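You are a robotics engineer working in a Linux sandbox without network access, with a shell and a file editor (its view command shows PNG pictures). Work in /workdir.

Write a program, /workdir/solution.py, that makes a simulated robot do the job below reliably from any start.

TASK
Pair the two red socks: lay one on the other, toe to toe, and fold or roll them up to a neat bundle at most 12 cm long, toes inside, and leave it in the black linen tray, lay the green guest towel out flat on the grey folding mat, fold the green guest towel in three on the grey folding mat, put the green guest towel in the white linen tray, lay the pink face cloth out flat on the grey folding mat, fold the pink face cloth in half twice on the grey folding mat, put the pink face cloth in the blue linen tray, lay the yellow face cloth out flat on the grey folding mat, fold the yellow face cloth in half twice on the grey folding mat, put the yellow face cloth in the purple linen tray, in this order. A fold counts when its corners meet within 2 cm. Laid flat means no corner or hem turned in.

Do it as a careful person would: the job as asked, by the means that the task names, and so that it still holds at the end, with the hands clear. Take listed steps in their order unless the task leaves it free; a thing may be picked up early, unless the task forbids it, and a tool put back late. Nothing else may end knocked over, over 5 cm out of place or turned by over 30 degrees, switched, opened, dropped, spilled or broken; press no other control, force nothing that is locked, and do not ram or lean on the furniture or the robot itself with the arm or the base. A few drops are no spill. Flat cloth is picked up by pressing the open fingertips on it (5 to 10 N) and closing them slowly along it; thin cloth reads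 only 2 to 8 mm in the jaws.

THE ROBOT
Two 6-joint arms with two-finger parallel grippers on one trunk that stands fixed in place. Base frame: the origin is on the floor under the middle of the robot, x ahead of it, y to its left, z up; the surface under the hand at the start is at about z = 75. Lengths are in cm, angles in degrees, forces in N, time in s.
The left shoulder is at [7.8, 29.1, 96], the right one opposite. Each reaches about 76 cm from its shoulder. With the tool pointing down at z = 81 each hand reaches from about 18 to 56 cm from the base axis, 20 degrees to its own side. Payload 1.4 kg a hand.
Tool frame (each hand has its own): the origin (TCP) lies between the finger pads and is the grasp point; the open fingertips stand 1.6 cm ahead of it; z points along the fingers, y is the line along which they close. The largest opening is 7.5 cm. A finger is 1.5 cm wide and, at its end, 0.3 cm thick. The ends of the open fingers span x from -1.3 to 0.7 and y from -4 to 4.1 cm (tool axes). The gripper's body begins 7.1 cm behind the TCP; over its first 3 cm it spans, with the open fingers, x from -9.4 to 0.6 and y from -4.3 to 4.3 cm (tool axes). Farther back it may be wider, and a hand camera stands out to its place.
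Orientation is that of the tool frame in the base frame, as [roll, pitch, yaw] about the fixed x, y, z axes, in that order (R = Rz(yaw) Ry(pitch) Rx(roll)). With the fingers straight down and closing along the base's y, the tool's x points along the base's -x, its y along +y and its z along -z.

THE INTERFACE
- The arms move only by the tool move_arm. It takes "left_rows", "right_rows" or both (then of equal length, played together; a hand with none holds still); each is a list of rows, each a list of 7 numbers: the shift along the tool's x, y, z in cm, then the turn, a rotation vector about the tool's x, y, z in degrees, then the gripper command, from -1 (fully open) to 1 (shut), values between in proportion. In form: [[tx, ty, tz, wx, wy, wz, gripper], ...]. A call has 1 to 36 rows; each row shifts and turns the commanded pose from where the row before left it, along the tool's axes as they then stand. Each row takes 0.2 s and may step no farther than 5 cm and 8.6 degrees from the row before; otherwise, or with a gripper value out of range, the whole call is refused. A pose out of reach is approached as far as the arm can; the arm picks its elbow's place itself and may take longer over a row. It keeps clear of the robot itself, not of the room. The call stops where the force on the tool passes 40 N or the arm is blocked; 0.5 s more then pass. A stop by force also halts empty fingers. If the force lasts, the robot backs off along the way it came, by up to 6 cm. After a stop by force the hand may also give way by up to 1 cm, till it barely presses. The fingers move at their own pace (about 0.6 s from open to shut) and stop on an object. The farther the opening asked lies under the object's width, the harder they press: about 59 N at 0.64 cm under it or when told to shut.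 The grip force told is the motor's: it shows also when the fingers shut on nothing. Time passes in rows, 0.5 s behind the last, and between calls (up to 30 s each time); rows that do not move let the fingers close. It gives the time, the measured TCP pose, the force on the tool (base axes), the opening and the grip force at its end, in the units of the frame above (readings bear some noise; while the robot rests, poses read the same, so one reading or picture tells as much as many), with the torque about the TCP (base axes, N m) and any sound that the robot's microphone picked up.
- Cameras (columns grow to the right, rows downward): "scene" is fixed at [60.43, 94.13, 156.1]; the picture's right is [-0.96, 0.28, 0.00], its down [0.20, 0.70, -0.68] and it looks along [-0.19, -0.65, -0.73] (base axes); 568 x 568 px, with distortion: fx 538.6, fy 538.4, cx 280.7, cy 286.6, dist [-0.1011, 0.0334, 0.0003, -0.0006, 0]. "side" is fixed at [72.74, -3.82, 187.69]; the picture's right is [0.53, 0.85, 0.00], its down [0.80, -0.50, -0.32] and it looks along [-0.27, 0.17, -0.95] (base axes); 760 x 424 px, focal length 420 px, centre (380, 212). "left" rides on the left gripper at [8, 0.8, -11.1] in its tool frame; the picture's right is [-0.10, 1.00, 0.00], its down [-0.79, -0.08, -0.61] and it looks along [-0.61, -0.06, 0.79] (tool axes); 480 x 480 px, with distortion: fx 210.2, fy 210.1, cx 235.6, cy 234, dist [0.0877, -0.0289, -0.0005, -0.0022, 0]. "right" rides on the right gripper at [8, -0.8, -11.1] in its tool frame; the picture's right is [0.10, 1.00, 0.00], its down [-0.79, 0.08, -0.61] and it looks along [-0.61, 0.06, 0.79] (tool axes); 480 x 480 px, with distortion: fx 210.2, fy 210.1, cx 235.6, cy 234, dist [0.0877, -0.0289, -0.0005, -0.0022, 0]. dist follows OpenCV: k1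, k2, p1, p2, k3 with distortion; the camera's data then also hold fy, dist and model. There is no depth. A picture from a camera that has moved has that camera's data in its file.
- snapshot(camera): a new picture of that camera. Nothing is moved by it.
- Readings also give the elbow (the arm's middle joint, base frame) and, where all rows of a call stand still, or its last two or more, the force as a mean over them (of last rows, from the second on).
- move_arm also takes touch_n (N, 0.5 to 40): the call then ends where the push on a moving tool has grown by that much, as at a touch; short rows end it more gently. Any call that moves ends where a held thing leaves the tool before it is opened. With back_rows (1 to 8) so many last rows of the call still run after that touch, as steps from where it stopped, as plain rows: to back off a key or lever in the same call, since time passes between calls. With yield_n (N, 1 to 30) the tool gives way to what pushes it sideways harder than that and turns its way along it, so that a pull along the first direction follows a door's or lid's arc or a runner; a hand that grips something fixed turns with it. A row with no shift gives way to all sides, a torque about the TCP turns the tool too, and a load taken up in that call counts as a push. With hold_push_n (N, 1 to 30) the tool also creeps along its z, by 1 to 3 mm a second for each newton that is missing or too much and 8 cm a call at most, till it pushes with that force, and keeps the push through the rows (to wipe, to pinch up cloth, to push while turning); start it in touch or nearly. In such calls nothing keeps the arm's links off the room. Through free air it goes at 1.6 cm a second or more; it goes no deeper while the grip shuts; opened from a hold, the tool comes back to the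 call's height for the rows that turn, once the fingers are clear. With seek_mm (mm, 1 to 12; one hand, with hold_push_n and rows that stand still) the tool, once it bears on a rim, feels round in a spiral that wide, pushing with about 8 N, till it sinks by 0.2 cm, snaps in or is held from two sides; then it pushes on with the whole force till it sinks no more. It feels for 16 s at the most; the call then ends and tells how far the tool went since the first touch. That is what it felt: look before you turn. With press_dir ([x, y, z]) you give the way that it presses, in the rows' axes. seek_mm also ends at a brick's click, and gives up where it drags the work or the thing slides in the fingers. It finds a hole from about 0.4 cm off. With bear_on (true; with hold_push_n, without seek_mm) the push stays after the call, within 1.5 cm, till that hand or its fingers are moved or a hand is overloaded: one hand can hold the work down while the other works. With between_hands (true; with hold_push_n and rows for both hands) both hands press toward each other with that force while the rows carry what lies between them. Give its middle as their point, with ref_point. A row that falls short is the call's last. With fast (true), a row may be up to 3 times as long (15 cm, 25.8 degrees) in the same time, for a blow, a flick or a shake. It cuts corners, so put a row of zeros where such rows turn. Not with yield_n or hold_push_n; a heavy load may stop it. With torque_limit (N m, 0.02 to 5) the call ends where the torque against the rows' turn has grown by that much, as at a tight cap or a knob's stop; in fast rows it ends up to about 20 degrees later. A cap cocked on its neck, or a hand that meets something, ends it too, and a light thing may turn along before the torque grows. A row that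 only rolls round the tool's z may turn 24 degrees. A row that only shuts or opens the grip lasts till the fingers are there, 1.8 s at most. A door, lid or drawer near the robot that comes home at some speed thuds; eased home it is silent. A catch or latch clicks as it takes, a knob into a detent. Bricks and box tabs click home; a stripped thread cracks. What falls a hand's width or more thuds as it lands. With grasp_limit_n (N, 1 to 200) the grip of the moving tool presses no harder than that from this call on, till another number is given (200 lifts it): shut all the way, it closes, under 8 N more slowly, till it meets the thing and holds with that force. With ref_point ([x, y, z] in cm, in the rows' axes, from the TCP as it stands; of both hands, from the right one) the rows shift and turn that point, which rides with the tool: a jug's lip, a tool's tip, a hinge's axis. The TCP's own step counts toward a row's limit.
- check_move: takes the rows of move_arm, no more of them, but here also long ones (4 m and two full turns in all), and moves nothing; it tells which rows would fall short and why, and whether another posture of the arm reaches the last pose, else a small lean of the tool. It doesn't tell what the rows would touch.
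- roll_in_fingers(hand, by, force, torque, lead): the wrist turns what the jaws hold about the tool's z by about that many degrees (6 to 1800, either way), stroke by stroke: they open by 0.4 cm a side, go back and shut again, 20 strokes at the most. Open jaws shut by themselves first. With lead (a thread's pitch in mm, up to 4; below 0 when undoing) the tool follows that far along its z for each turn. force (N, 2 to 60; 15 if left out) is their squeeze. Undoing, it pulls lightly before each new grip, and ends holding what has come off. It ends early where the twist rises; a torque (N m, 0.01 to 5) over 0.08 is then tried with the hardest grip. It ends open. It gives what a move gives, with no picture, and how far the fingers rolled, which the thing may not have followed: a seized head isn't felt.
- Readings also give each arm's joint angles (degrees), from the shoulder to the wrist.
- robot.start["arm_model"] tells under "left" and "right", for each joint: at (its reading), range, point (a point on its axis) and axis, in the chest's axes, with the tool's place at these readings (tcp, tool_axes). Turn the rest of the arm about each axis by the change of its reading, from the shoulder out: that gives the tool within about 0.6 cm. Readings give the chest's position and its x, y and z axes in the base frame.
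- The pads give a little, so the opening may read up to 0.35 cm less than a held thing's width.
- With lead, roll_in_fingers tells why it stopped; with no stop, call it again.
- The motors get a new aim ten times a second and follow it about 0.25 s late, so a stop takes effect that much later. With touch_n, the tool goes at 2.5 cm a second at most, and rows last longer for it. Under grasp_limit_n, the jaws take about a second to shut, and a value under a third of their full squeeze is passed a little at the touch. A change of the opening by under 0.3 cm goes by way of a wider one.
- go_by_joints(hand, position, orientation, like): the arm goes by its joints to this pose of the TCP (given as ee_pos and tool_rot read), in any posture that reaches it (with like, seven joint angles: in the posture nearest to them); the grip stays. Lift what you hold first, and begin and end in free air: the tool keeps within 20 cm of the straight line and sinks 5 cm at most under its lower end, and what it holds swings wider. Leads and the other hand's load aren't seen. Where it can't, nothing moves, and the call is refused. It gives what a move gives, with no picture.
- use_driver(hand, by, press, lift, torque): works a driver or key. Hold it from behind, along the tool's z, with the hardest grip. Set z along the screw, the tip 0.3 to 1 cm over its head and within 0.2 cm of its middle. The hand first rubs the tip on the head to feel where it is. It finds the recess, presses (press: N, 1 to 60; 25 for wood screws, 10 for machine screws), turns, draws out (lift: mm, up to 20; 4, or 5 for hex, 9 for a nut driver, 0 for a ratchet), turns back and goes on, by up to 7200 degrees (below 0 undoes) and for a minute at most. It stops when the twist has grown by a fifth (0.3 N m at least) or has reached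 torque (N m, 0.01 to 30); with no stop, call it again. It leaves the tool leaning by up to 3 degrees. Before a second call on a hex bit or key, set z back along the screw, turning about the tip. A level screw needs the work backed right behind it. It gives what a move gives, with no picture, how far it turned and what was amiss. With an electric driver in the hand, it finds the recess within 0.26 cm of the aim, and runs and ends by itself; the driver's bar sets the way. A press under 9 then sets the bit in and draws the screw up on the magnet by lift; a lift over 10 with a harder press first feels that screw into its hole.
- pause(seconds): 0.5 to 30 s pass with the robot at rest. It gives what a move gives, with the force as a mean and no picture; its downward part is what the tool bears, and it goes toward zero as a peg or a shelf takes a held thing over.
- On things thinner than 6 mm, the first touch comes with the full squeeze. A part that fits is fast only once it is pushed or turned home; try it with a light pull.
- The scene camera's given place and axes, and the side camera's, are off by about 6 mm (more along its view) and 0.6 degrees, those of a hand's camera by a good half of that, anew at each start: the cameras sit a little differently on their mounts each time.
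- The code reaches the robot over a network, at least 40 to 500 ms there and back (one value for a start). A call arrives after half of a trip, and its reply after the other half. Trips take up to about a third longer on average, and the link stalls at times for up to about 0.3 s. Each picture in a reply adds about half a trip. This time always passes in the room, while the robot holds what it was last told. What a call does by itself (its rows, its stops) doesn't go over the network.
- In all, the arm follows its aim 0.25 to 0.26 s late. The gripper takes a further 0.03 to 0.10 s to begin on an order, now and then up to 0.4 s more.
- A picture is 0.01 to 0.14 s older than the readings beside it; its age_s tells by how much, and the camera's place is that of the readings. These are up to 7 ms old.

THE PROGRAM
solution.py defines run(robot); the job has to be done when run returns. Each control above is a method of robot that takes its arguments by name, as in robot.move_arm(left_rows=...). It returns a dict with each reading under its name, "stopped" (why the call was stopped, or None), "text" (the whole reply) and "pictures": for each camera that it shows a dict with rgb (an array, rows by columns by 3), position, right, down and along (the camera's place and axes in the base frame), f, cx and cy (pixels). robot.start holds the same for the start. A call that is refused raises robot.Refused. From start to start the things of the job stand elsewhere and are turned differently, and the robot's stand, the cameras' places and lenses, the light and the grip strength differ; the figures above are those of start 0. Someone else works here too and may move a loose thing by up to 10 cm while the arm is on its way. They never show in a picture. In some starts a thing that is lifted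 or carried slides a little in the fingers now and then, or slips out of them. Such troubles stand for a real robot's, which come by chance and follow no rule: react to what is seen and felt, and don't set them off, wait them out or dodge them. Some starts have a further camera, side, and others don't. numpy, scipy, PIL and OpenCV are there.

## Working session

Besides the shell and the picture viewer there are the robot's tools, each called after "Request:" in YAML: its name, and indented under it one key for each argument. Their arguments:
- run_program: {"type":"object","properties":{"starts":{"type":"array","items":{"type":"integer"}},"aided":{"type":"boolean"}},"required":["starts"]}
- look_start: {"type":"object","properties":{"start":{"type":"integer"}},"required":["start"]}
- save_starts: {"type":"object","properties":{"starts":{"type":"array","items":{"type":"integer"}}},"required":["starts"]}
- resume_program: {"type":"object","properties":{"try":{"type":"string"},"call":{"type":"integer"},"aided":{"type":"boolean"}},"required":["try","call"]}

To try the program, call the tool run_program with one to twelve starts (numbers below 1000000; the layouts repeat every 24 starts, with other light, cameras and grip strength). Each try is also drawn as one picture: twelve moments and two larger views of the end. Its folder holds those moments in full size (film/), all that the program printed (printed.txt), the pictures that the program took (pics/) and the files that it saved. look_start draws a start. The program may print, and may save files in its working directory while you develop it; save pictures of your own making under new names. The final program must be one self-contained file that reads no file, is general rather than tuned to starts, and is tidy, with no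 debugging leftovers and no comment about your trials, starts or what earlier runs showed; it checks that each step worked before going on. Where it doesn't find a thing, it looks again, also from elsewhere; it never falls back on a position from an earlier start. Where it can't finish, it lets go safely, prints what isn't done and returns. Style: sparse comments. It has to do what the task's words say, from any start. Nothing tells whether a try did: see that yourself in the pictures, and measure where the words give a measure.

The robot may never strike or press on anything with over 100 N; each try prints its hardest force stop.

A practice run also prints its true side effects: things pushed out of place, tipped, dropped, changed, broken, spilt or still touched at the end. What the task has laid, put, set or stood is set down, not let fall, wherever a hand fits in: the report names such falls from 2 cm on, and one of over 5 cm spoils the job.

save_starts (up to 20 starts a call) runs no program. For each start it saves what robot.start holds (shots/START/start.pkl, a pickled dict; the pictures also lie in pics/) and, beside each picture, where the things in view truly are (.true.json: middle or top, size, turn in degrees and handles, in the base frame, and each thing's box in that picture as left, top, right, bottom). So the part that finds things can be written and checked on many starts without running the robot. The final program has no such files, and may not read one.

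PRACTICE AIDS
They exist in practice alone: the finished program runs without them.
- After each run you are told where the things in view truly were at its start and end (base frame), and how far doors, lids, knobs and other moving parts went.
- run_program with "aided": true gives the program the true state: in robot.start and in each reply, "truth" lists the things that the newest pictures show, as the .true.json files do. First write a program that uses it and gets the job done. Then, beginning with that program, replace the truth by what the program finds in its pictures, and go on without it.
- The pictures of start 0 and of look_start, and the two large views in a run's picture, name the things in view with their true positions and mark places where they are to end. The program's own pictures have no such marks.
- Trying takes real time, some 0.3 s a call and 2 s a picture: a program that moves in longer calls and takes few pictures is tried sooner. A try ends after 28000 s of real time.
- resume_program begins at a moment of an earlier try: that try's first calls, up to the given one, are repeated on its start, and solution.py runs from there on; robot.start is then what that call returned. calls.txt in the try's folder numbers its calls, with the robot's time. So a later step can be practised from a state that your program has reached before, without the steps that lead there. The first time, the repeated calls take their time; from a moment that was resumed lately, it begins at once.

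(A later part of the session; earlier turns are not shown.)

```bash
cd /workdir; cat src/h_fold.py
```

```text
# ---------------------------------------------------------------- folding and putting away

BITE = 2.6  # from the cloth's edge to the inner finger
LAYER = 0.55
SKEWS = (10, 30, 45, 60, 75)  # how far from square to the edge the fingers may close on a corner
TOWEL_FLAP = 12.3  # by how much the first fold should shorten the towel
HAUL_Z, HAUL_SLACK = 12.0, 4.9  # a towel hauled at this height trails by that much


def arcs(grips, height, arc):
    """For each grip the way over to where it ends, `height` above the mat: steeply up, then down a long slope."""
    paths = {}
    for h, g in grips.items():
        start = g.tip + at(g.spot.haul, 0)
        way = at(g.ends, MAT_Z + height) - start
        shares = np.r_[0.05, 0.17, np.linspace(0.36, max(1 - 1.5 / norm(way), 0.6), 4), 1]
        paths[h] = [(start + way * t + UP * arc * norm(way) * rise, g.turned(math.acos(1 - 2 * t) / math.pi))
                    for t, rise in zip(shares, (0.4, 0.8, 1, 2 / 3, 1 / 3, 0, 0))]
        if norm(g.spot.haul):
            lifts = [(g.tip + UP * 7 + at(unit(way) * 2.5, 0), 0), (start + UP * HAUL_Z + at(unit(way) * HAUL_SLACK, 0), 0),
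                     (start + UP * 7.5 + at(unit(way) * 3.2, 0), 0.15)]
            paths[h][:2] = [(p, g.turned(t)) for p, t in lifts]
    return paths


def corner_facing(quad, way):
    return int((quad @ way).argmax())


class Folder(Spreader):
    """Folds linen and lays it into its tray."""

    def plan_over(self, spots):
        """Cost and grips for turning these spots over, with either hand at each."""
        plans = []
        for hands in (HANDS, HANDS[::-1]):
            cost, grips = self.plan_pinch(dict(zip(hands, spots)))
            plans.append((cost if cost >= BLOCKED else cost + self.route({h: path[2::2] for h, path in arcs(grips, 1.2, 0.3).items()})[0], grips))
        return cheapest(plans)

    def plan_fold(self, quad, k, goals, layers=1, haul=0.0):
        """Cost, grips and outward heading for laying the corners of side k on their goals, after a haul toward that side."""
        (a, b, c, d), out, across = np.roll(quad, -k, 0), outward(quad)[k], unit(goals[1] - goals[0])
        best = (9 * BLOCKED, None)
        for skews in sorted(itertools.product(SKEWS, repeat=2), key=sum):
            if sum(skews) / 40 >= best[0]:
                break
            spots = []
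            for s, corner, goal, mark, skew in zip((1, -1), (a, b), goals, (d, c), skews):
                bite = BITE + 0.4 * self.misses(corner)
                spots.append(Spot(corner + bite * (s * unit(b - a) - out), heading(out) - s * skew, 6,
                                  bite / np.abs(toward(skew)).max() + 1.0, layers, 4.0 if layers == 1 else 18.0,
                                  goal + bite * (s * across - perp(across)) + haul * out, 2 * s * skew, True, mark, haul * out))
            cost, grips = self.plan_over(spots)
            best = cheapest([best, (cost + sum(skews) / 40, grips)])
        return (*best, out)

    def plan_narrow_fold(self, quad, way, crease):
        """The same for one hand and the short, double side that faces `way`; it is taken near its open corner."""
        k = side_facing(quad, way)
        (a, b, c, d), out = np.roll(quad, -k, 0), outward(quad)[k]
        corner, along, goal = min(((a, unit(b - a), d), (b, unit(a - b), c)), key=lambda end: end[0] @ crease)
        bite, inset = BITE + 0.1 + 0.4 * self.misses(corner), self.robot.vary("inset", 2.2, 3.2)
        spot = Spot(corner + inset * along - bite * out, heading(out), 6, bite + 1.0, 2, 18.0,
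                    goal + (inset - self.robot.vary("wide", 0.6, 1.1)) * along + (bite - self.robot.vary("past", 0.7, 1.2)) * out,
                    over=True, mark=goal, least=0.25)
        return (*self.plan_over([spot]), out)

    def drift(self, outline, grips):
        """How far the cloth under each hand's goal has been dragged, seen with the flap in the air."""
        cameras = list(grips) + ["scene"] * any(norm(g.spot.haul) > 0 for g in grips.values())
        views, shifts = [self.look(name, **({"own": False} if name in HANDS else {})) for name in cameras], {}
        for h, g in grips.items():
            close = Patch(views if len(views) > len(grips) else views[cameras.index(h):][:1], outline.patch.colour,
                          g.spot.mark + g.spot.haul, 6, outline.patch.z)
            close.origin = close.origin - g.spot.haul
            shift, off = outline.patch.shift_to(close, g.spot.mark, 3.5 + 1.5 * (norm(g.spot.haul) > 0))
            self.robot.say("drift", h, shift, off, close.seen.mean())  #DEV
            if off < 0.08 and close.at(rectangle(g.spot.mark, 0, (3, 3)), close.seen.astype(np.float32)).min() > 0.5:
                shifts[h] = shift
        self.robot.keep("drift", views); self.robot.drifted(outline, grips, shifts)  #DEV
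        return {h: at(shifts.get(h, next(iter(shifts.values()), (0, 0))), 0) for h in grips}

    def turn_over(self, outline, grips, height, arc):
        if not self.pinch(outline, grips):
            return False
        paths = arcs(grips, height, arc)
        if all(g.spot.mark is not None for g in grips.values()):
            self.carry({h: path[:-2] for h, path in paths.items()}, 2.5)
            paths = {h: [(p + shift, R) for p, R in paths[h][-2:]] for h, shift in self.drift(outline, grips).items()}
        self.carry(paths, 2.5)
        self.robot.say("over", *[x for h in grips for x in (self.tip(h) - paths[h][-1][0], self.force(h), self.gap(h))]); self.robot.ended(outline, grips)  #DEV
        self.robot.extra_look(grips)  #DEV
        self.let_go(grips, 3.0)
        self.stacked = [g.spot.mark + g.spot.haul for g in grips.values() if g.spot.mark is not None]
        return True

    def inspect(self, linen, around, size, layers, stage):
        """The piece's outline, if it is a neat rectangle of that size."""
        outline = self.survey(linen.colour, around, CLOTH_Z + 0.25 * (layers - 1))[0]
        quad = outline.quad()
        neat = outline.misfit(quad) < 1.2 + self.slack and off_square(quad, size) < 1.8 + self.slack
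        neat = self.robot.note(stage, linen, outline, neat, size=size)  #DEV
        if not neat:
            raise Upset(f"the {linen.name} lies askew")
        return outline

    def fold(self, linen, outline, plan, layers, sizes, stage):
        """Makes the fold that `plan` finds for the piece's corners. Returns the outline and the way the crease faces."""
        self.robot.fresh()  #DEV
        for _ in range(4):
            cost, grips, crease = plan(outline.quad())
            self.robot.planned(stage, linen, outline, cost, grips, crease)  #DEV
            if cost >= BLOCKED:
                break
            if self.turn_over(outline, grips, 0.75 + LAYER * layers[0], self.robot.vary("arc", 0.25, 0.32)):
                middle = np.mean([g.ends for g in grips.values()], 0)
                hauled = outline.pts + next(iter(grips.values())).spot.haul
                return self.inspect(linen, hauled[(hauled - middle) @ crease < 11], sizes[1], layers[1], stage), crease
            outline = self.inspect(linen, outline.pts, sizes[0], layers[0], "again")
        raise Upset(f"can't get hold of the {linen.name}")

    def fold_in_four(self, linen, outline):
        """Returns the outline, its size and layers, and the ways that the sides face by which it may be lifted, with a cost."""
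        whole, half, quarter = (np.divide(linen.size, parts) for parts in ((1, 1), (1, 2), (2, 2)))
        side = toward(self.world.x[2] + 90)

        def first(quad):
            # set off toward the side that stays put, the top layer comes out even when it has gone round the second fold
            k = side_facing(quad, toward(self.world.x[2]))
            goals = np.roll(quad, -k, 0)[:1:-1] + self.robot.vary("tuck", 1.0, 1.3) * side + self.robot.vary("short", 0.0, 0.4) * outward(quad)[k]
            return self.plan_fold(quad, k, goals)

        def second(quad):
            plans = [self.plan_narrow_fold(quad, s * side, crease) for s in (-1, 1)]
            return plans[0] if plans[0][0] < BLOCKED else plans[1]

        outline, crease = self.fold(linen, outline, first, (1, 2), (whole, half), "half")
        self.robot.corner_looks(outline, [-crease + s * side for s in (1, -1)])  #DEV
        outline, spine = self.fold(linen, outline, second, (2, 4), (half, quarter), "quarter")
        self.robot.corner_looks(outline, [-crease - spine])  #DEV
        return outline, quarter, 4, ((-spine, 0.0), (crease, 4.0), (-crease, 4.0))

    def fold_in_three(self, linen, outline):
        whole, part, third = (np.multiply(linen.size, (share, 1)) for share in (1, 2 / 3, 1 / 3))
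        inward = toward(self.world.x[2] - math.copysign(90, self.world.x[1]))

        def haul(quad, k, flap):
            """How far to draw the towel in for both hands to reach its outer end, with the crease still on the mat."""
            ends = (quad - self.on_mat(0, 0)) @ inward
            return min(max(np.abs(quad[:, 1]).max() - 17, 4.0), MAT_SIZE[1] / 2 - 2 - (ends.max() - flap))

        def first(quad):
            k = side_facing(quad, inward)
            a, b, c, d = np.roll(quad, -k, 0)
            goals = np.array([d, c]) + outward(quad)[k] * (third[0] + self.robot.vary("short", 1.3, 1.9))
            return self.plan_fold(quad, k, goals, 1, haul(quad, k, third[0] - 0.4))

        def second(quad):
            plans = []
            for layers, way in ((1, -crease), (2, crease)):
                k = side_facing(quad, way)
                a, b, c, d = np.roll(quad, -k, 0)
                # the longer the first flap, the farther out the second crease, so that it doesn't catch the flap's end
                short = np.clip(3 * (whole[0] - vec(norm(a - d), norm(b - c)) - TOWEL_FLAP), 0, 1.1) * (layers == 1)
                goals = np.array([d, c]) + outward(quad)[k] * (self.robot.vary("short", 0.0, 0.4) + short[:, None])
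                plans.append(self.plan_fold(quad, k, goals, layers, haul(quad, k, third[0]) * (layers - 1)))
                if plans[-1][0] < BLOCKED:
                    break
            return plans[-1]

        outline, crease = self.fold(linen, outline, first, (1, 2), (whole, part), "part")
        outline, spine = self.fold(linen, outline, second, (2, 3), (part, third), "third")
        self.robot.corner_looks(outline, [-spine + s * perp(spine) for s in (1, -1)])  #DEV
        return outline, third, 3, ((-toward(self.world.x[2]), 0.0), (toward(self.world.x[2]), 4.0))

    def plan_stow(self, quad, handles, layers, tray):
        """Cost, grips, the heading along which to lay the piece into the tray, and how much of it hangs."""
        plans, k = [], sides(quad).argmax()
        lie = heading(quad[(k + 1) % 4] - quad[k] + quad[(k + 2) % 4] - quad[(k + 3) % 4])
        for (facing, penalty), side in itertools.product(handles, range(0, 4, 1 + (tray.size[0] > tray.size[1]))):
            k = side_facing(quad, facing)
            edge, out = np.roll(quad, -k, 0)[:2].mean(0), outward(quad)[k]
            shortest, bite = wrap(tray.yaw + 90 * side - lie), self.robot.vary("sbite", 3.8, 4.8) + 0.4 * self.misses(edge)
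            for h, turn in itertools.product(HANDS, (shortest, shortest - math.copysign(360, shortest))):
                spot = Spot(edge - bite * out, heading(out), 8, bite + 1.0, layers, self.robot.vary("sdip", 13.0, 20.0), turn=turn, lean=(0, 15), least=0.25)
                way = heading(out) + turn
                spot.ends = tray.centre + rot([0, 0, turn])[:2, :2] @ (spot.point - quad.mean(0)) + self.robot.vary("ahead", 0.3) * toward(way)
                if abs(turn) < 230 and norm(spot.ends - arm_base(h)) < 70 and all(penalty < plan[0] for plan in plans):
                    cost, grips = self.plan_pinch({h: spot})
                    R, hang = grips[h].spun(1), ((spot.point - quad) @ out).max()
                    stops = (at(spot.ends - toward(way) * hang, MAT_Z + hang + 2), at(spot.ends, MAT_Z + 1.5))
                    cost += sum(self.route({h: [(p, R)]}, True)[0] for p in stops)
                    plans.append((cost + penalty + abs(turn) / 180, grips, way, hang))
        return cheapest(plans + [(99.0, None, 0.0, 0.0)])

    def moved_tray(self, hand, tray):
        """How far the tray has been turned, if it was moved, judged from the hand that hovers over it and the fixed camera."""
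        centre, yaw = tray.centre, tray.yaw
        views = [self.look(hand), self.look("scene")]
        seen = tray.update(views)
        self.robot.keep("recheck", views); self.robot.say("recheck", seen, tray.centre - centre, self.robot.tray_error(tray))  #DEV
        if not seen or norm(tray.centre - centre) < 2.5:
            tray.centre, tray.yaw = centre, yaw
        return wrap(tray.yaw - yaw, 90)

    def lay_in(self, grips, tray, way, hang, layers):
        """Peels the piece off the mat, carries it hanging and lays it into the tray, trailing."""
        (h, grip), = grips.items()
        back, top = at(toward(grip.out + 180), 0), MAT_Z + hang + 5.5
        run, ends, high = hang + self.robot.vary("run", 4.0, 5.5), grip.ends - tray.centre, min(top + 4, max(top, 100))
        up = [grip.tip + (0.7 * back + UP) * hang * t for t in (0.3, 0.6, 0.9)]
        over = spaced([up[-1], at(up[-1], high), at(grip.ends - toward(way) * run, high)])
        shares = np.r_[[0] * len(up), np.linspace(0, 1, len(over))]
        if self.robot.P.get("peek"):  #DEV
            self.carry({h: [(p, grip.axes) for p in up[:2]]}, 3.5); self.robot.peek(h, grip); up, shares = up[2:], shares[2:]  #DEV
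        self.carry({h: [(p, grip.spun(t)) for p, t in zip(up + over, shares)]}, 3.5, True)
        turn = self.moved_tray(h, tray)
        self.robot.track("hang", h)  #DEV
        end = at(tray.centre, MAT_Z + 0.6 + 0.25 * layers) + rot(UP * turn) @ at(ends, 0)
        start = at(end[:2] - toward(way + turn) * run, top)
        self.carry({h: [(p, rot(UP * turn) @ grip.spun(1)) for p in np.linspace(start, end, 6)]}, 2.0, True)
        self.robot.say("in", self.tip(h) - end, self.force(h), self.gap(h)); self.robot.track("laid", h); self.robot.extra_look(grips)  #DEV
        self.let_go(grips, self.robot.vary("open", 2.0, 3.5))

    def stow(self, linen, outline, size, layers, handles):
        outline, handles = self.robot.rehearse(linen, outline, size, layers, handles)  #DEV
        tray = self.find_tray(linen.tray)
        self.robot.fresh()  #DEV
        for _ in range(4):
            cost, grips, way, hang = self.plan_stow(outline.quad(), handles, layers, tray)
            self.robot.planned("stow", linen, outline, cost, grips, toward(way))  #DEV
            if cost >= 2 * BLOCKED:
                raise Failed(f"can't bring the {linen.name} to the {linen.tray} linen tray")
            self.robot.say("handle", *[x for g in grips.values() for x in (g.out, g.spot.dip, g.spot.turn)])  #DEV
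            if self.pinch(outline, grips):
                self.stacked = []
                self.robot.track("shut", *grips); self.robot.extra_look(grips)  #DEV
                self.lay_in(grips, tray, way, hang, layers)
                outline = self.inspect(linen, tray.corners(), size, layers, "stowed")
                self.robot.track("stowed", *grips); self.robot.say("placed", (outline.centre - tray.centre) @ toward(way), (outline.centre - tray.centre) @ toward(way + 90), tray.beyond(outline.pts).max())  #DEV
                self.robot.corner_looks(outline, [toward(way + a) for a in (45, -45)] if layers == 3 else [self.robot.open_corner(outline)])  #DEV
                if tray.beyond(outline.pts).max() < 1.0 + self.slack:
                    return
                break
            outline = self.inspect(linen, outline.pts, size, layers, "again")
        raise Upset(f"the {linen.name} isn't in its tray")

    def do_linen(self, linen):
        fold = self.fold_in_three if linen.size[0] > linen.size[1] else self.fold_in_four
        for attempt, self.slack in enumerate((0.0, 0.0, 0.0, 0.3, 0.6, 1.0)):
            try:
                return self.stow(linen, *fold(linen, self.lay_out(linen, attempt > 0)))
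            except Upset as upset:
                self.robot.say("UPSET", upset)  #DEV
                self.stand_down()
        raise Failed(f"the {linen.name} won't fold neatly")
```

```bash
cd /workdir; cat src/e_see.py src/f_hands.py | cut -c1-220
```

```text
# ---------------------------------------------------------------- shapes

CLOTH_Z = 75.7
STEP = 0.25  # spacing of an outline's points


def cross(a, b):
    return a[..., 0] * b[..., 1] - a[..., 1] * b[..., 0]


def line_through(pts):
    mid = pts.mean(0)
    along = np.linalg.svd(pts - mid, full_matrices=False)[2][0]
    return mid, along * (1 if along @ (pts[-1] - pts[0]) >= 0 else -1)


def meeting(a, b):
    return a[0] + a[1] * cross(b[0] - a[0], b[1]) / (cross(a[1], b[1]) + 1e-9)


def likeness(ch, colour):
    """1 at the colour, -1 at any other; cloth says nothing about the mat or tray under it."""
    own = TINT_TABLE[TINT_NAMES.index("grey" if colour in GREYS else colour)]
    ways = [own - t for t in TINT_TABLE if (t != own).any()]
    like = np.clip(np.min([1 + (ch[..., :2] - own) @ w * (2 / (w @ w)) for w in ways], 0), -1, 1)
    if colour in GREYS:
        like = np.minimum(like, np.interp(ch[..., 2], *GREYS[colour]))
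    if colour in CLOTH_COLOURS:
        return like
    return like * ~np.isin(nearest_tint(ch)[0], [TINT_NAMES.index(name) for name in CLOTH_COLOURS])


class Patch:
    """A square of the table from above: over 0 where it has the colour, under 0 where not, 0 where unseen."""

    def __init__(self, views, colour, centre, half, z=CLOTH_Z, cell=0.2):
        self.origin, self.cell, self.views, self.colour, self.z = centre - half, cell, views, colour, z
        grid = raised(self.origin + cell * np.indices((round(2 * half / cell) + 1,) * 2).transpose(1, 2, 0), z)
        total, shade, weight = np.zeros((3,) + grid.shape[:2])
        for view in views:
            uv = view.project(grid)
            ch = sample(view.ch, uv)
            w = (sample(view.free, uv) > 0.99) * (view.K[0, 0] * (view.pos[2] - z) / ((grid - view.pos) ** 2).sum(-1)) ** 6
            total, shade, weight = total + w * likeness(ch, colour), shade + w * ch[..., 2], weight + w
        self.seen = weight > 0
        self.value, self.shade = ((a / np.maximum(weight, 1e-12)).astype(np.float32) for a in (total, shade))

    def at(self, pts, layer=None):
        return sample(self.value if layer is None else layer, ((pts - self.origin) / self.cell)[..., ::-1])

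    def outlines(self, least=12.0):
        """The pieces of that colour, largest first."""
        disc = cv2.getStructuringElement(cv2.MORPH_ELLIPSE, (3, 3))
        mask = cv2.morphologyEx((cv2.GaussianBlur(self.value, (0, 0), 0.6) > 0.02).astype(np.uint8), cv2.MORPH_OPEN, disc)
        labels, count = ndimage.label(mask)
        sizes = np.bincount(labels.ravel())[1:] * self.cell ** 2
        return [Outline(self, ndimage.binary_fill_holes(labels == k + 1)) for k in np.argsort(-sizes) if sizes[k] > least]

    def fit_rectangle(self, size, yaws, middle=0.15):
        """Score up to 1, centre and yaw of the rectangle whose border parts the colour best from the rest."""
        n, best = math.ceil((math.hypot(*size) / 2 + 2) / self.cell), (-2.0,)
        grid = self.cell * (np.indices((2 * n + 1,) * 2).transpose(1, 2, 0) - n)
        for yaw in yaws:
            out = (np.abs(grid @ rot([0, 0, yaw])[:2, :2]) - np.divide(size, 2)).max(-1)
            kernel = np.interp(out, (-2.5, -1.5, -0.2, 0.2, 1.2, 2.0), (middle, 1, 1, -1, -1, 0)).astype(np.float32)
            score = cv2.filter2D(self.value, -1, kernel / np.abs(kernel).sum(), borderType=cv2.BORDER_CONSTANT)
            place = self.origin + self.cell * np.array(np.unravel_index(score.argmax(), score.shape))
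            best = max(best, (float(score.max()), place, yaw), key=lambda b: b[0])
        return best

    def shift_to(self, close, point, radius=4.5, reach=3.0):
        """How far what lies around `point` has moved in a closer look, and how much is then left unexplained."""
        around = np.mgrid[-radius:radius + 0.1:0.3, -radius:radius + 0.1:0.3].reshape(2, -1).T
        around = around[np.linalg.norm(around, axis=1) < radius] + point
        shifts = np.mgrid[-reach:reach + 0.01:0.15, -reach:reach + 0.01:0.15].reshape(2, -1).T
        now, before = np.clip(2 * close.at(around), -1, 1), np.clip(2 * self.at(around - shifts[:, None]), -1, 1)
        off = (np.abs(now) * (now - before) ** 2).sum(1) / (4 * np.abs(now).sum() + 1e-6)
        k = (off + 0.006 * (shifts ** 2).sum(1)).argmin()
        return shifts[k], off[k]


class Corner:
    """A point where an outline turns sharply outward."""

    def __init__(self, outline, i):
        P = np.roll(outline.pts, -i, 0)
        lines = [line_through(side) for side in (P[-3:-13:-1], P[3:13])]
        apex = meeting(*lines)
        self.point = P[0] + (apex - P[0]) * min(1.0, 0.3 / (norm(apex - P[0]) + 1e-6))
        self.out = heading(lines[1][1]) + (heading(lines[0][1]) - heading(lines[1][1])) % 360 / 2 + 180
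        self.angle = (heading(P[-6] - P[0]) - heading(P[6] - P[0])) % 360
        self.run = min(STEP * int(np.argmax(np.r_[np.abs(cross(way[3:60] - mid, along)) > 0.5, True]))
                       for way, (mid, along) in zip((P[::-1], P), lines))
        near = outline.cells[np.linalg.norm(outline.cells - self.point, axis=1) < 3.5]
        near = near[outline.distance(near) > 0.4]
        self.ripple = float(outline.patch.at(near, outline.patch.shade).std()) if len(near) > 6 else 0.3

    def chance(self, expected):
        """Of being one of the cloth's own corners: those are sharp, smooth, straight-sided and where they were left."""
        off = min((norm(self.point - p) for p in expected), default=99.0)
        odds = (3.06 * math.exp(-(off / 3) ** 2) - 1.75 * np.clip(self.angle - 92, 0, 70) / 20
                - 0.87 * math.log(self.ripple + 0.02) + 1.06 * math.log(self.run + 1) - 1.7)
        return 1 / (1 + math.exp(-odds))


class Outline:
    """The border of a piece, counter-clockwise."""

    def __init__(self, patch, mask):
        self.patch, self.cells = patch, patch.origin + patch.cell * np.argwhere(mask)
        self.area, self.centre = len(self.cells) * patch.cell ** 2, self.cells.mean(0)
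        hidden = np.pad(~patch.seen, 1, constant_values=True)
        self.hidden = patch.origin + patch.cell * np.argwhere(mask & ndimage.binary_dilation(hidden, iterations=2)[1:-1, 1:-1])
        ring = max(cv2.findContours(mask.astype(np.uint8), cv2.RETR_EXTERNAL, cv2.CHAIN_APPROX_NONE)[0], key=len)
        ring = ndimage.gaussian_filter1d(patch.origin + patch.cell * ring[:, 0, ::-1], 1.0, axis=0, mode="wrap")
        ring = ring[::1 if cross(ring, np.roll(ring, -1, 0)).sum() > 0 else -1]
        ring = np.r_[ring, ring[:1]]
        run = np.r_[0, np.cumsum(np.linalg.norm(np.diff(ring, axis=0), axis=1))]
        marks = np.linspace(0, run[-1], max(48, round(run[-1] / STEP)), endpoint=False)
        self.pts = np.stack([np.interp(marks, run, ring[:, k]) for k in range(2)], 1)

    def corners(self):
        P, turn = self.pts, 0
        for k in (4, 9):
            a, b = P - np.roll(P, k, 0), np.roll(P, -k, 0) - P
            turn = turn + np.degrees(np.arctan2(cross(a, b), (a * b).sum(1))) / 2
        peaks = np.flatnonzero((turn == ndimage.maximum_filter1d(turn, 13, mode="wrap")) & (turn > 30))
        return [Corner(self, i) for i in peaks]

    def distance(self, pts):
        return np.linalg.norm(np.asarray(pts)[..., None, :] - self.pts, axis=-1).min(-1)

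    def length(self):
        return max(cv2.minAreaRect(self.pts.astype(np.float32))[1])

    def quad(self):
        """The four straight sides that fit best, as corners counter-clockwise."""
        (x, y), size, yaw = cv2.minAreaRect(self.pts.astype(np.float32))
        corners = rectangle(vec(x, y), yaw, size)
        for reach in (2.0, 0.7):
            lines = []
            for a, b in zip(corners, np.roll(corners, -1, 0)):
                along, rel = unit(b - a), self.pts - a
                t = rel @ along / (norm(b - a) + 1e-6)
                near = (t > 0.08) & (t < 0.92) & (np.abs(cross(along, rel)) < reach)
                line = line_through(self.pts[near][np.argsort(t[near])]) if near.sum() > 0.4 * norm(b - a) / STEP > 2 else None
                lines.append(line or (a, along))
            corners = np.array([meeting(lines[k - 1], lines[k]) for k in range(4)])
        return corners

    def misfit(self, corners):
        """How far the outline strays from a polygon."""
        return float(self.distance(np.linspace(corners, np.roll(corners, -1, 0), 25, endpoint=False)).max())


def sides(corners):
    return np.linalg.norm(np.roll(corners, -1, 0) - corners, axis=1)


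def outward(corners):
    """The outward normal of each side."""
    return (np.roll(corners, -1, 0) - corners)[:, ::-1] * [1, -1] / sides(corners)[:, None]


def side_facing(corners, way):
    return int((outward(corners) @ way).argmax())


def off_square(corners, size):
    """How far a quad's sides and diagonals are from those of a rectangle of that size."""
    lengths = min(np.abs(np.roll(sides(corners), k) - np.tile(size, 2)).max() for k in (0, 1))
    return max(lengths, abs(norm(corners[0] - corners[2]) - norm(corners[1] - corners[3])) / 2)


class Sock:
    """A flat sock: the middles of toe, bend and cuff, and the ways that foot and leg point."""

    def __init__(self, outline):
        self.outline, P, cells = outline, outline.pts, outline.cells
        span = np.linalg.norm(P[:, None] - P, axis=-1)
        i, j = np.unravel_index(span.argmax(), span.shape)
        chord, mid = unit(P[j] - P[i]), (P[i] + P[j]) / 2

        def beyond(point, way):
            t = (cells - point) @ way
            return cells[t > min(2.8, np.quantile(t, 0.8))]

        limbs = [beyond(mid, s * chord) for s in (1, -1)]
        for _ in range(2):
            lines = [line_through(limb) for limb in limbs]
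            lines = [(m, way * np.sign(way @ (m - mid))) for m, way in lines]
            self.bend = meeting(*lines) if abs(cross(lines[0][1], lines[1][1])) > 0.25 else outline.centre
            limbs = [beyond(self.bend, way) for _, way in lines]
        ends = []
        for limb, (m, way) in zip(limbs, lines):
            t = (limb - m) @ way
            last = limb[t > t.max() - 3].mean(0)
            ends.append(((t > t.max() - 1.3).sum(), last + way * (t.max() - (last - m) @ way), way))
        (_, self.toe, self.foot), (_, self.cuff, self.leg) = sorted(ends, key=lambda e: e[0])
        self.length = norm(self.toe - self.bend) + norm(self.cuff - self.bend)


class Tray:
    def __init__(self, colour, size):
        self.colour, self.size, self.centre, self.yaw = colour, size, None, 0.0

    def locate(self, views, centre, half):
        """Score, centre and yaw; only the tray's footprint has its colour at the heights of both rim and table."""
        rim, foot = (Patch(views, self.colour, centre, half, z, 0.5 if half > 40 else 0.25) for z in (RIM_Z, TABLE_Z + 0.3))
        rim.value = np.minimum(rim.value, foot.value)
        rim.value[:max(0, round((PLATE[0] - rim.origin[0]) / rim.cell))] = 0
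        yaw = rim.fit_rectangle(self.size, range(-90, 90, 6) if self.size[0] != self.size[1] else range(-45, 45, 6))[2]
        return rim.fit_rectangle(self.size, yaw + np.arange(-4, 5.0))

    def update(self, views, least=0.3):
        """Looks for the tray around its last place; False if it isn't seen there."""
        score, *place = self.locate(views, self.centre, max(self.size) / 2 + 13)
        if score > least:
            self.centre, self.yaw = place
        return score > least

    def corners(self, grow=0.0):
        return rectangle(self.centre, self.yaw, np.add(self.size, 2 * grow))

    def beyond(self, pts):
        """How far points lie outside the rim; below 0 inside."""
        return (np.abs((pts - self.centre) @ rot([0, 0, self.yaw])[:2, :2]) - np.divide(self.size, 2)).max(-1)
# ---------------------------------------------------------------- handling cloth

HOVER = 4.0
EMPTY_GAP = 0.09
FINGER_EDGES = np.array([(x, 0.3 + 0.31 * back, -back) for back in (0, 1.6, 3.2, 5.1, 7.1) for x in (0.7, -1.3 - 0.46 * back)])
BODY_EDGES = np.array(list(itertools.product((0.6, -4.4, -9.4), (-4.8, 4.8), (-8.7, -11.7))))
TRAY_SIZES = {"black": (16.0, 16.0), "white": (30.0, 17.2), "blue": (15.8, 15.8), "purple": (15.8, 15.8)}


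def spaced(points, step=7.0):
    """The polyline after its first point, with no leg longer than `step`."""
    return [p for a, b in zip(points, points[1:]) for p in np.linspace(a, b, math.ceil(norm(b - a) / step + 1e-6) + 1)[1:]]


def cheapest(plans):
    return min(plans, key=lambda plan: plan[0])


class Spot:
    """Where to pinch: one finger lands on `point`, on so many layers, the other `opening` farther toward the heading
    `out`, which may be missed by `give` degrees. The cloth there is to go to `ends`, turned by `turn`, and flipped if
    `over`. The outer finger dips by `dip` degrees, to get under the cloth's edge. `mark` is a corner to aim by, `haul`
    how far the whole piece is drawn along first, `least` the opening at which the fingers stop, and `lean` the
    hand's best lean with its leeway."""

    def __init__(self, point, out, give, opening, layers=1, dip=4.0, ends=None, turn=0.0, over=False, mark=None,
                 haul=(0, 0), least=0.0, lean=(0, 35), push=None, squeeze=9.0):
        self.point, self.out, self.give, self.opening, self.layers, self.dip = point, out, give, opening, layers, dip
        self.ends, self.turn, self.over = point if ends is None else ends, turn, over
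        self.mark, self.haul, self.least, self.lean = mark, vec(*haul), least, lean
        self.push, self.squeeze = push or 3.0 + layers, squeeze
        self.gap, self.drop = opening / math.cos(math.radians(dip)), opening / 2 * math.tan(math.radians(dip))
        self.height = max(self.drop + 0.35 * (dip > 12), 0.45 * layers - 0.1 - self.drop)

    def spin(self, out):
        """How far a hand that closed along `out` has to turn."""
        return self.turn - (out - self.out) * (2 if self.over else 1)

    def choices(self, hand, crowding):
        """Fingertip places, axes, costs and closing headings."""
        off, side, lean = (a.ravel() for a in np.meshgrid(
            np.linspace(-self.give, self.give, 2 * math.ceil(self.give / 12) + 1), (90, -90),
            (0, 7, -7, 14, -14, 21, -21, 27, 32, 37, 41)))
        out = self.out + off
        yaw, ways = out + side, np.c_[np.cos(np.radians(out)), np.sin(np.radians(out))]
        tips, Rs = raised(self.point + ways * self.opening / 2, MAT_Z + self.height), tipped(-ways, self.dip) @ tool_frame(yaw, lean)
        edges = np.concatenate([(FINGER_EDGES + (0, self.gap / 2, 0)) * (1, s, 1) for s in (1, -1)] + [BODY_EDGES])
        twist = wrap(yaw - heading(self.point - arm_base(hand)))
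        later = twist + self.spin(out) + heading(self.point - arm_base(hand)) - heading(self.ends - arm_base(hand))
        cost = (0.5 * (off / max(self.give, 12)) ** 2 + ((lean - self.lean[0]) / self.lean[1]) ** 2 + (twist / 200) ** 2
                + (np.maximum(np.abs(later) - 95, 0) / 40) ** 2 + crowding(tips[:, None] + edges @ Rs.swapaxes(1, 2) + 0.25 * edges * UP))
        return tips, Rs, cost, out


class Grip:
    """How a hand takes hold of a spot."""

    def __init__(self, spot, tip, axes, out):
        self.spot, self.tip, self.axes, self.out = spot, tip, axes, out
        self.ends, self.yaw = spot.ends, heading(-perp(axes[:2, 1]))

    def turned(self, share):
        """Upright axes after that share of the turn that the spot asks for."""
        return tool_frame(self.yaw + share * self.spot.spin(self.out))

    def spun(self, share):
        """The same for a hand that keeps its lean and dip."""
        return rot(UP * share * self.spot.spin(self.out)) @ self.axes


class Hands(Rig):
    """Looks at cloth and trays, pinches cloth and lets it go."""

    def __init__(self, robot):
        super().__init__(robot)
        self.trays = {colour: Tray(colour, size) for colour, size in TRAY_SIZES.items()}
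        self.looks, self.other_cloth, self.missed, self.doubts = {h: 0 for h in HANDS}, [], [], 0
        self.stacked = []  # where the cloth's corners were last laid on each other

    def on_mat(self, x, y):
        return self.world.x[:2] + toward(self.world.x[2]) * x + toward(self.world.x[2] + 90) * y

    def overhang(self, pts):
        rel = (pts - self.world.x[:2]) @ rot([0, 0, self.world.x[2]])[:2, :2]
        return (np.abs(rel) - np.array(MAT_SIZE) / 2).max(-1)

    def found_trays(self):
        return [tray for tray in self.trays.values() if tray.centre is not None]

    def tray_room(self, pts):
        return np.min([np.full(pts.shape[:-1], 99.0)] + [tray.beyond(pts) for tray in self.found_trays()], 0)

    def crowding(self, edges):
        """The cost of putting a hand down, for many sets of points on it."""
        low, room = edges[..., 2] < RIM_Z + 0.5, self.tray_room(edges[..., :2])
        cost = BLOCKED * ((low & (room < 0.6)).any(1) & (low & (room > -1.1)).any(1))
        for patch in self.other_cloth:
            solid = cv2.dilate(cv2.erode(patch.value, np.ones((5, 5))), np.ones((9, 9)))
            cost = cost + 6.0 * (low & (patch.at(edges[..., :2], solid) > 0.3)).any(1)
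        return cost

    # looking

    def get_bearings(self):
        """Finds the mat, which the cameras are set by, and the trays."""
        pictures = self.robot.start["pictures"]
        if self.world.find_mat([self.mask_arms(View("scene", pictures["scene"]))]) < 0.25:
            self.travel({})
            pictures = {name: self.robot.snapshot(camera=name)["pictures"][name] for name in ("scene",) + HANDS}
            if self.world.find_mat([self.mask_arms(View(*item)) for item in pictures.items()]) < 0.12:
                raise Failed("can't find the grey folding mat")
        views = [self.view_of(name, pictures[name], tips=name in HANDS) for name in ("scene",) + HANDS]
        for tray in self.trays.values():
            self.spot_tray(tray, views[:1])

    def viewpoint(self, pts, heights):
        """The hand and pose that show these places best."""
        yaw, lean, z = (a.ravel() for a in np.meshgrid(np.arange(-150, 151, 15.0), (0, 6, 12, 19, 27, 36), heights))
        Rs, ahead = tool_frame(yaw, lean), np.c_[np.cos(np.radians(yaw)), np.sin(np.radians(yaw))]
        camera = Rs @ vec(8, 0, -11.1 - TIP)
        near, far = ((z - TIP + camera[:, 2] - MAT_Z) * np.tan(np.radians(lean + a)) for a in (-7, 28))
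        across = ahead[:, ::-1] * [-1, 1]
        u, v = ahead @ pts.T, across @ pts.T
        place = (ahead * (u.max(1) + u.min(1) - near - far)[:, None] + across * (v.max(1) + v.min(1))[:, None]) / 2
        tips = np.c_[place - camera[:, :2], z - TIP]
        cost = 0.25 * np.maximum(np.ptp(u, axis=1) - (far - near), 0) + (lean / 20) ** 2 + np.abs(heights[0] - z) / 20
        options = []
        for h in HANDS:
            turn = np.degrees(np.arccos(np.clip(((Rs * self.aim(h)[1]).sum((1, 2)) - 1) / 2, -1, 1)))
            effort = turn / 300 + np.linalg.norm(tips - self.aim(h)[0], axis=1) / 120
            total, chosen = self.choose({h: (tips, Rs, cost + effort)})
            options.append((total, h, tip_pose(tips[chosen[h]], Rs[chosen[h]])))
        return min(options, key=lambda o: o[0])[1:]

    def view_over(self, pts, heights=(104, 101, 97)):
        hand, pose = self.viewpoint(pts, heights)
        self.travel({hand: pose})
        self.looks[hand] += 1
        return self.look(hand, tips=self.looks[hand] < 3 and self.gap(hand) > 7.3)

    def sweep(self):
        """Ever more views of the table: the fixed camera's, then those of the hands from above."""
        views = [self.look("scene")]
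        yield views
        for shift in ((0, 0), (26, 18), (26, -18), (0, -34), (0, 42), (30, 40)):
            views.append(self.view_over(rectangle(self.on_mat(*shift), 0, (26, 36))))
            yield views

    def spot_tray(self, tray, views):
        score, *place = tray.locate(views, self.on_mat(12, 25), 42)
        if score > 0.2:
            tray.centre, tray.yaw = place
        return score > 0.2

    def find_tray(self, colour):
        tray, views = self.trays[colour], self.sweep()
        while True:
            for _ in range(2 * (tray.centre is not None)):
                before, view = tray.centre, self.view_over(tray.corners(3))
                seen = tray.update([view])
                self.robot.keep("tray", [view]); self.robot.say("tray", colour, seen, tray.centre, tray.yaw, self.robot.tray_error(tray))  #DEV
                if not seen:
                    break
                if norm(tray.centre - before) < 5:
                    return tray
            if not any(self.spot_tray(tray, more) for more in views):
                raise Failed(f"can't find the {colour} linen tray")

    def search(self, colour):
        """Pieces of that colour anywhere on the table."""
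        middle = self.on_mat(8, 8)
        for views in self.sweep():
            found = [o for o in Patch(views, colour, middle, 58, CLOTH_Z + 1, 0.5).outlines(20)
                     if 12 < o.centre[0] < 82 and o.centre[1] < middle[1] + 52]
            if found:
                return found
        raise Failed(f"can't find anything {colour}")

    def survey(self, colour, around=None, z=CLOTH_Z):
        """Whole outlines of the pieces of that colour, looked for first around the given places."""
        for attempt in range(3):
            if around is None or attempt:
                found = self.search(colour)
                around = np.concatenate([o.pts for o in found if o.area > 0.3 * found[0].area])
            views, centre, focus = [], (around.max(0) + around.min(0)) / 2, around
            for _ in range(3):
                views.append(self.view_over(focus))
                found = Patch(views, colour, centre, 40, z).outlines()
                found = [o for o in found if o.area > 0.25 * found[0].area and o.distance(around).min() < 20]
                hidden = [o.hidden for o in found if len(o.hidden) > 3]
                if not hidden:
                    break
                focus = np.concatenate([h + d for h in hidden for d in rectangle(vec(0, 0), 0, (10, 10))])
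            if found:
                self.other_cloth = [Patch(views, c, centre, 40, CLOTH_Z, 0.5) for c in CLOTH_COLOURS if c != colour]
                for tray in self.found_trays():
                    if tray.beyond(found[0].pts).min() < 8:
                        tray.update(views, 0.4)
                self.robot.keep(colour, views, found)  #DEV
                return found
        raise Failed(f"can't get a look at anything {colour}")

    # pinching

    def misses(self, point):
        return sum(norm(point - p) < 4.5 for p in self.missed)

    def plan_pinch(self, spots):
        """The cost, and each hand's grip."""
        choices = {h: spot.choices(h, self.crowding) for h, spot in spots.items()}
        cost, chosen = self.choose({h: c[:3] for h, c in choices.items()}, rise=HOVER)
        return cost, {h: Grip(spots[h], choices[h][0][i], choices[h][1][i], choices[h][3][i]) for h, i in chosen.items()}

    def reach_down(self, outline, grips, hover):
        """Sets the open fingers down after a close look at each spot. False if the cloth has moved or they are stopped."""
        if self.travel({h: tip_pose(g.tip + hover * UP, g.axes) for h, g in grips.items()}):
            self.missed += [g.spot.point for g in grips.values()]
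            return False
        downs, patch = {}, outline.patch
        for h, g in grips.items():
            close = Patch([self.look(h, own=False)], patch.colour, g.tip[:2], 8, patch.z)
            shift, off = patch.shift_to(close, g.tip[:2])
            self.robot.keep("close", close.views); self.robot.say("close", h, shift, off, "yaw/lean", g.yaw, math.degrees(math.acos(min(1, -g.axes[2, 2]))))  #DEV
            if off > 0.15 or norm(shift) > 2.7:
                shift, self.doubts = 0 * shift, self.doubts + 1
                if self.doubts < 3:
                    return False
            self.command[h] = self.reading(h)
            downs[h] = [(*tip_pose(g.tip + at(shift, hover * t), g.axes), jaws(g.spot.gap)) for t in (0.75, 0.47, 0.2, 0)]
        self.doubts = 0
        if self.play(downs) or any(g.spot.dip > 12 and self.tip(h)[2] > g.tip[2] + 1.4 for h, g in grips.items()):
            self.missed += [g.spot.point for g in grips.values()]
            self.let_go(grips)
            return False
        self.robot.say("down", *[x for h in grips for x in (self.tip(h), self.force(h))])  #DEV
        return True

    def bear_down(self, tracks, push, **options):
        """Plays tracks that press on the cloth, and notes where that has left the hands."""
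        why = self.play(tracks, onward=2, hold_push_n=push, **options)
        for h in tracks:
            p = self.reading(h)[0]
            self.command[h] = at((p + self.command[h][0]) / 2, p[2] - 0.4), self.command[h][1]
        return why

    def nip(self, grips):
        """The outer finger sweeps the edge up against the inner one."""
        tracks, shares = {}, np.r_[0, 0, 0, np.linspace(0, 1, 6 + 3 * any(g.spot.dip > 12 for g in grips.values())), 1, 1, 1]
        for h, g in grips.items():
            (p, R), grip = self.aim(h), self.grip[h]
            sweep, fall = -toward(g.out) * (g.spot.dip != 0) * g.spot.opening / 2, max(g.spot.drop - 0.15 * g.spot.layers, 0.0)
            tracks[h] = [(p + at(sweep * a, -min(abs(g.spot.drop) * a, fall)), R, grip + (jaws(g.spot.least) - grip) * b)
                         for a, b in zip(shares[1:], shares)]
        return self.bear_down(tracks, max(g.spot.push for g in grips.values()), grasp_limit_n=g.spot.squeeze)

    def pinch(self, outline, grips, hover=HOVER):
        """Takes the grips. False, with open hands, if missed."""
        if not self.reach_down(outline, grips, hover):
            return False
        why = self.nip(grips)
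        for h, g in grips.items():
            g.tip = self.tip(h)
        self.robot.pinched(grips)  #DEV
        if not why and self.holding(grips):
            self.missed = []
            return True
        self.missed += [g.spot.point for h, g in grips.items() if why or not self.holding([h])]
        self.let_go(grips)
        return False

    def holding(self, hands):
        return all(self.grip[h] > 0.85 and self.gap(h) > EMPTY_GAP and self.now[h + "_gripper_force"] > 2 for h in hands)

    def let_go(self, hands, opening=3.0, away=None, rise=5.0):
        """Opens the fingers, draws each hand `away` level with the cloth, and lifts it along its pads."""
        paths, grips = {}, {}
        for h in hands:
            (p, R), shift = self.aim(h), away[h] if away else vec(0, 0)
            back = rise * (UP - R[:, 1] * R[2, 1]) / (1 - R[2, 1] ** 2)
            paths[h] = [(p + TIP * R[:, 2] + at(shift * a, 0) + back * b, R) for a, b in ((0.5, 0), (1, 0.06), (1, 0.3), (1, 0.65), (1, 1))]
            grips[h] = min(self.grip[h], jaws(opening + self.gap(h) * (self.grip[h] > 0.85)))
        ways = self.route(paths)[1]
        self.play({h: [(*pose, grips[h]) for pose in [self.aim(h)] * 2 + ways[h]] for h in hands}, onward=2)

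    def stand_down(self):
        """Sets down whatever is still held and takes the hands out of the way."""
        for h in HANDS:
            if self.holding([h]):
                tip, place = self.tip(h), self.on_mat(0, 12 * SIDE[h])
                way = [tip, at(tip, max(tip[2], CRUISE_Z)), at(place, CRUISE_Z), at(place, MAT_Z + 3)]
                way = way if self.overhang(tip[:2]) > 0 else [tip, at(tip, MAT_Z + 3)]
                self.go(self.route({h: [(p, self.aim(h)[1]) for p in spaced(way)]})[1], 2.0, onward=4)
            if self.grip[h] > 0.85 or self.tip(h)[2] < CRUISE_Z - 5:
                self.let_go([h], 7.0)
        self.travel({})
```

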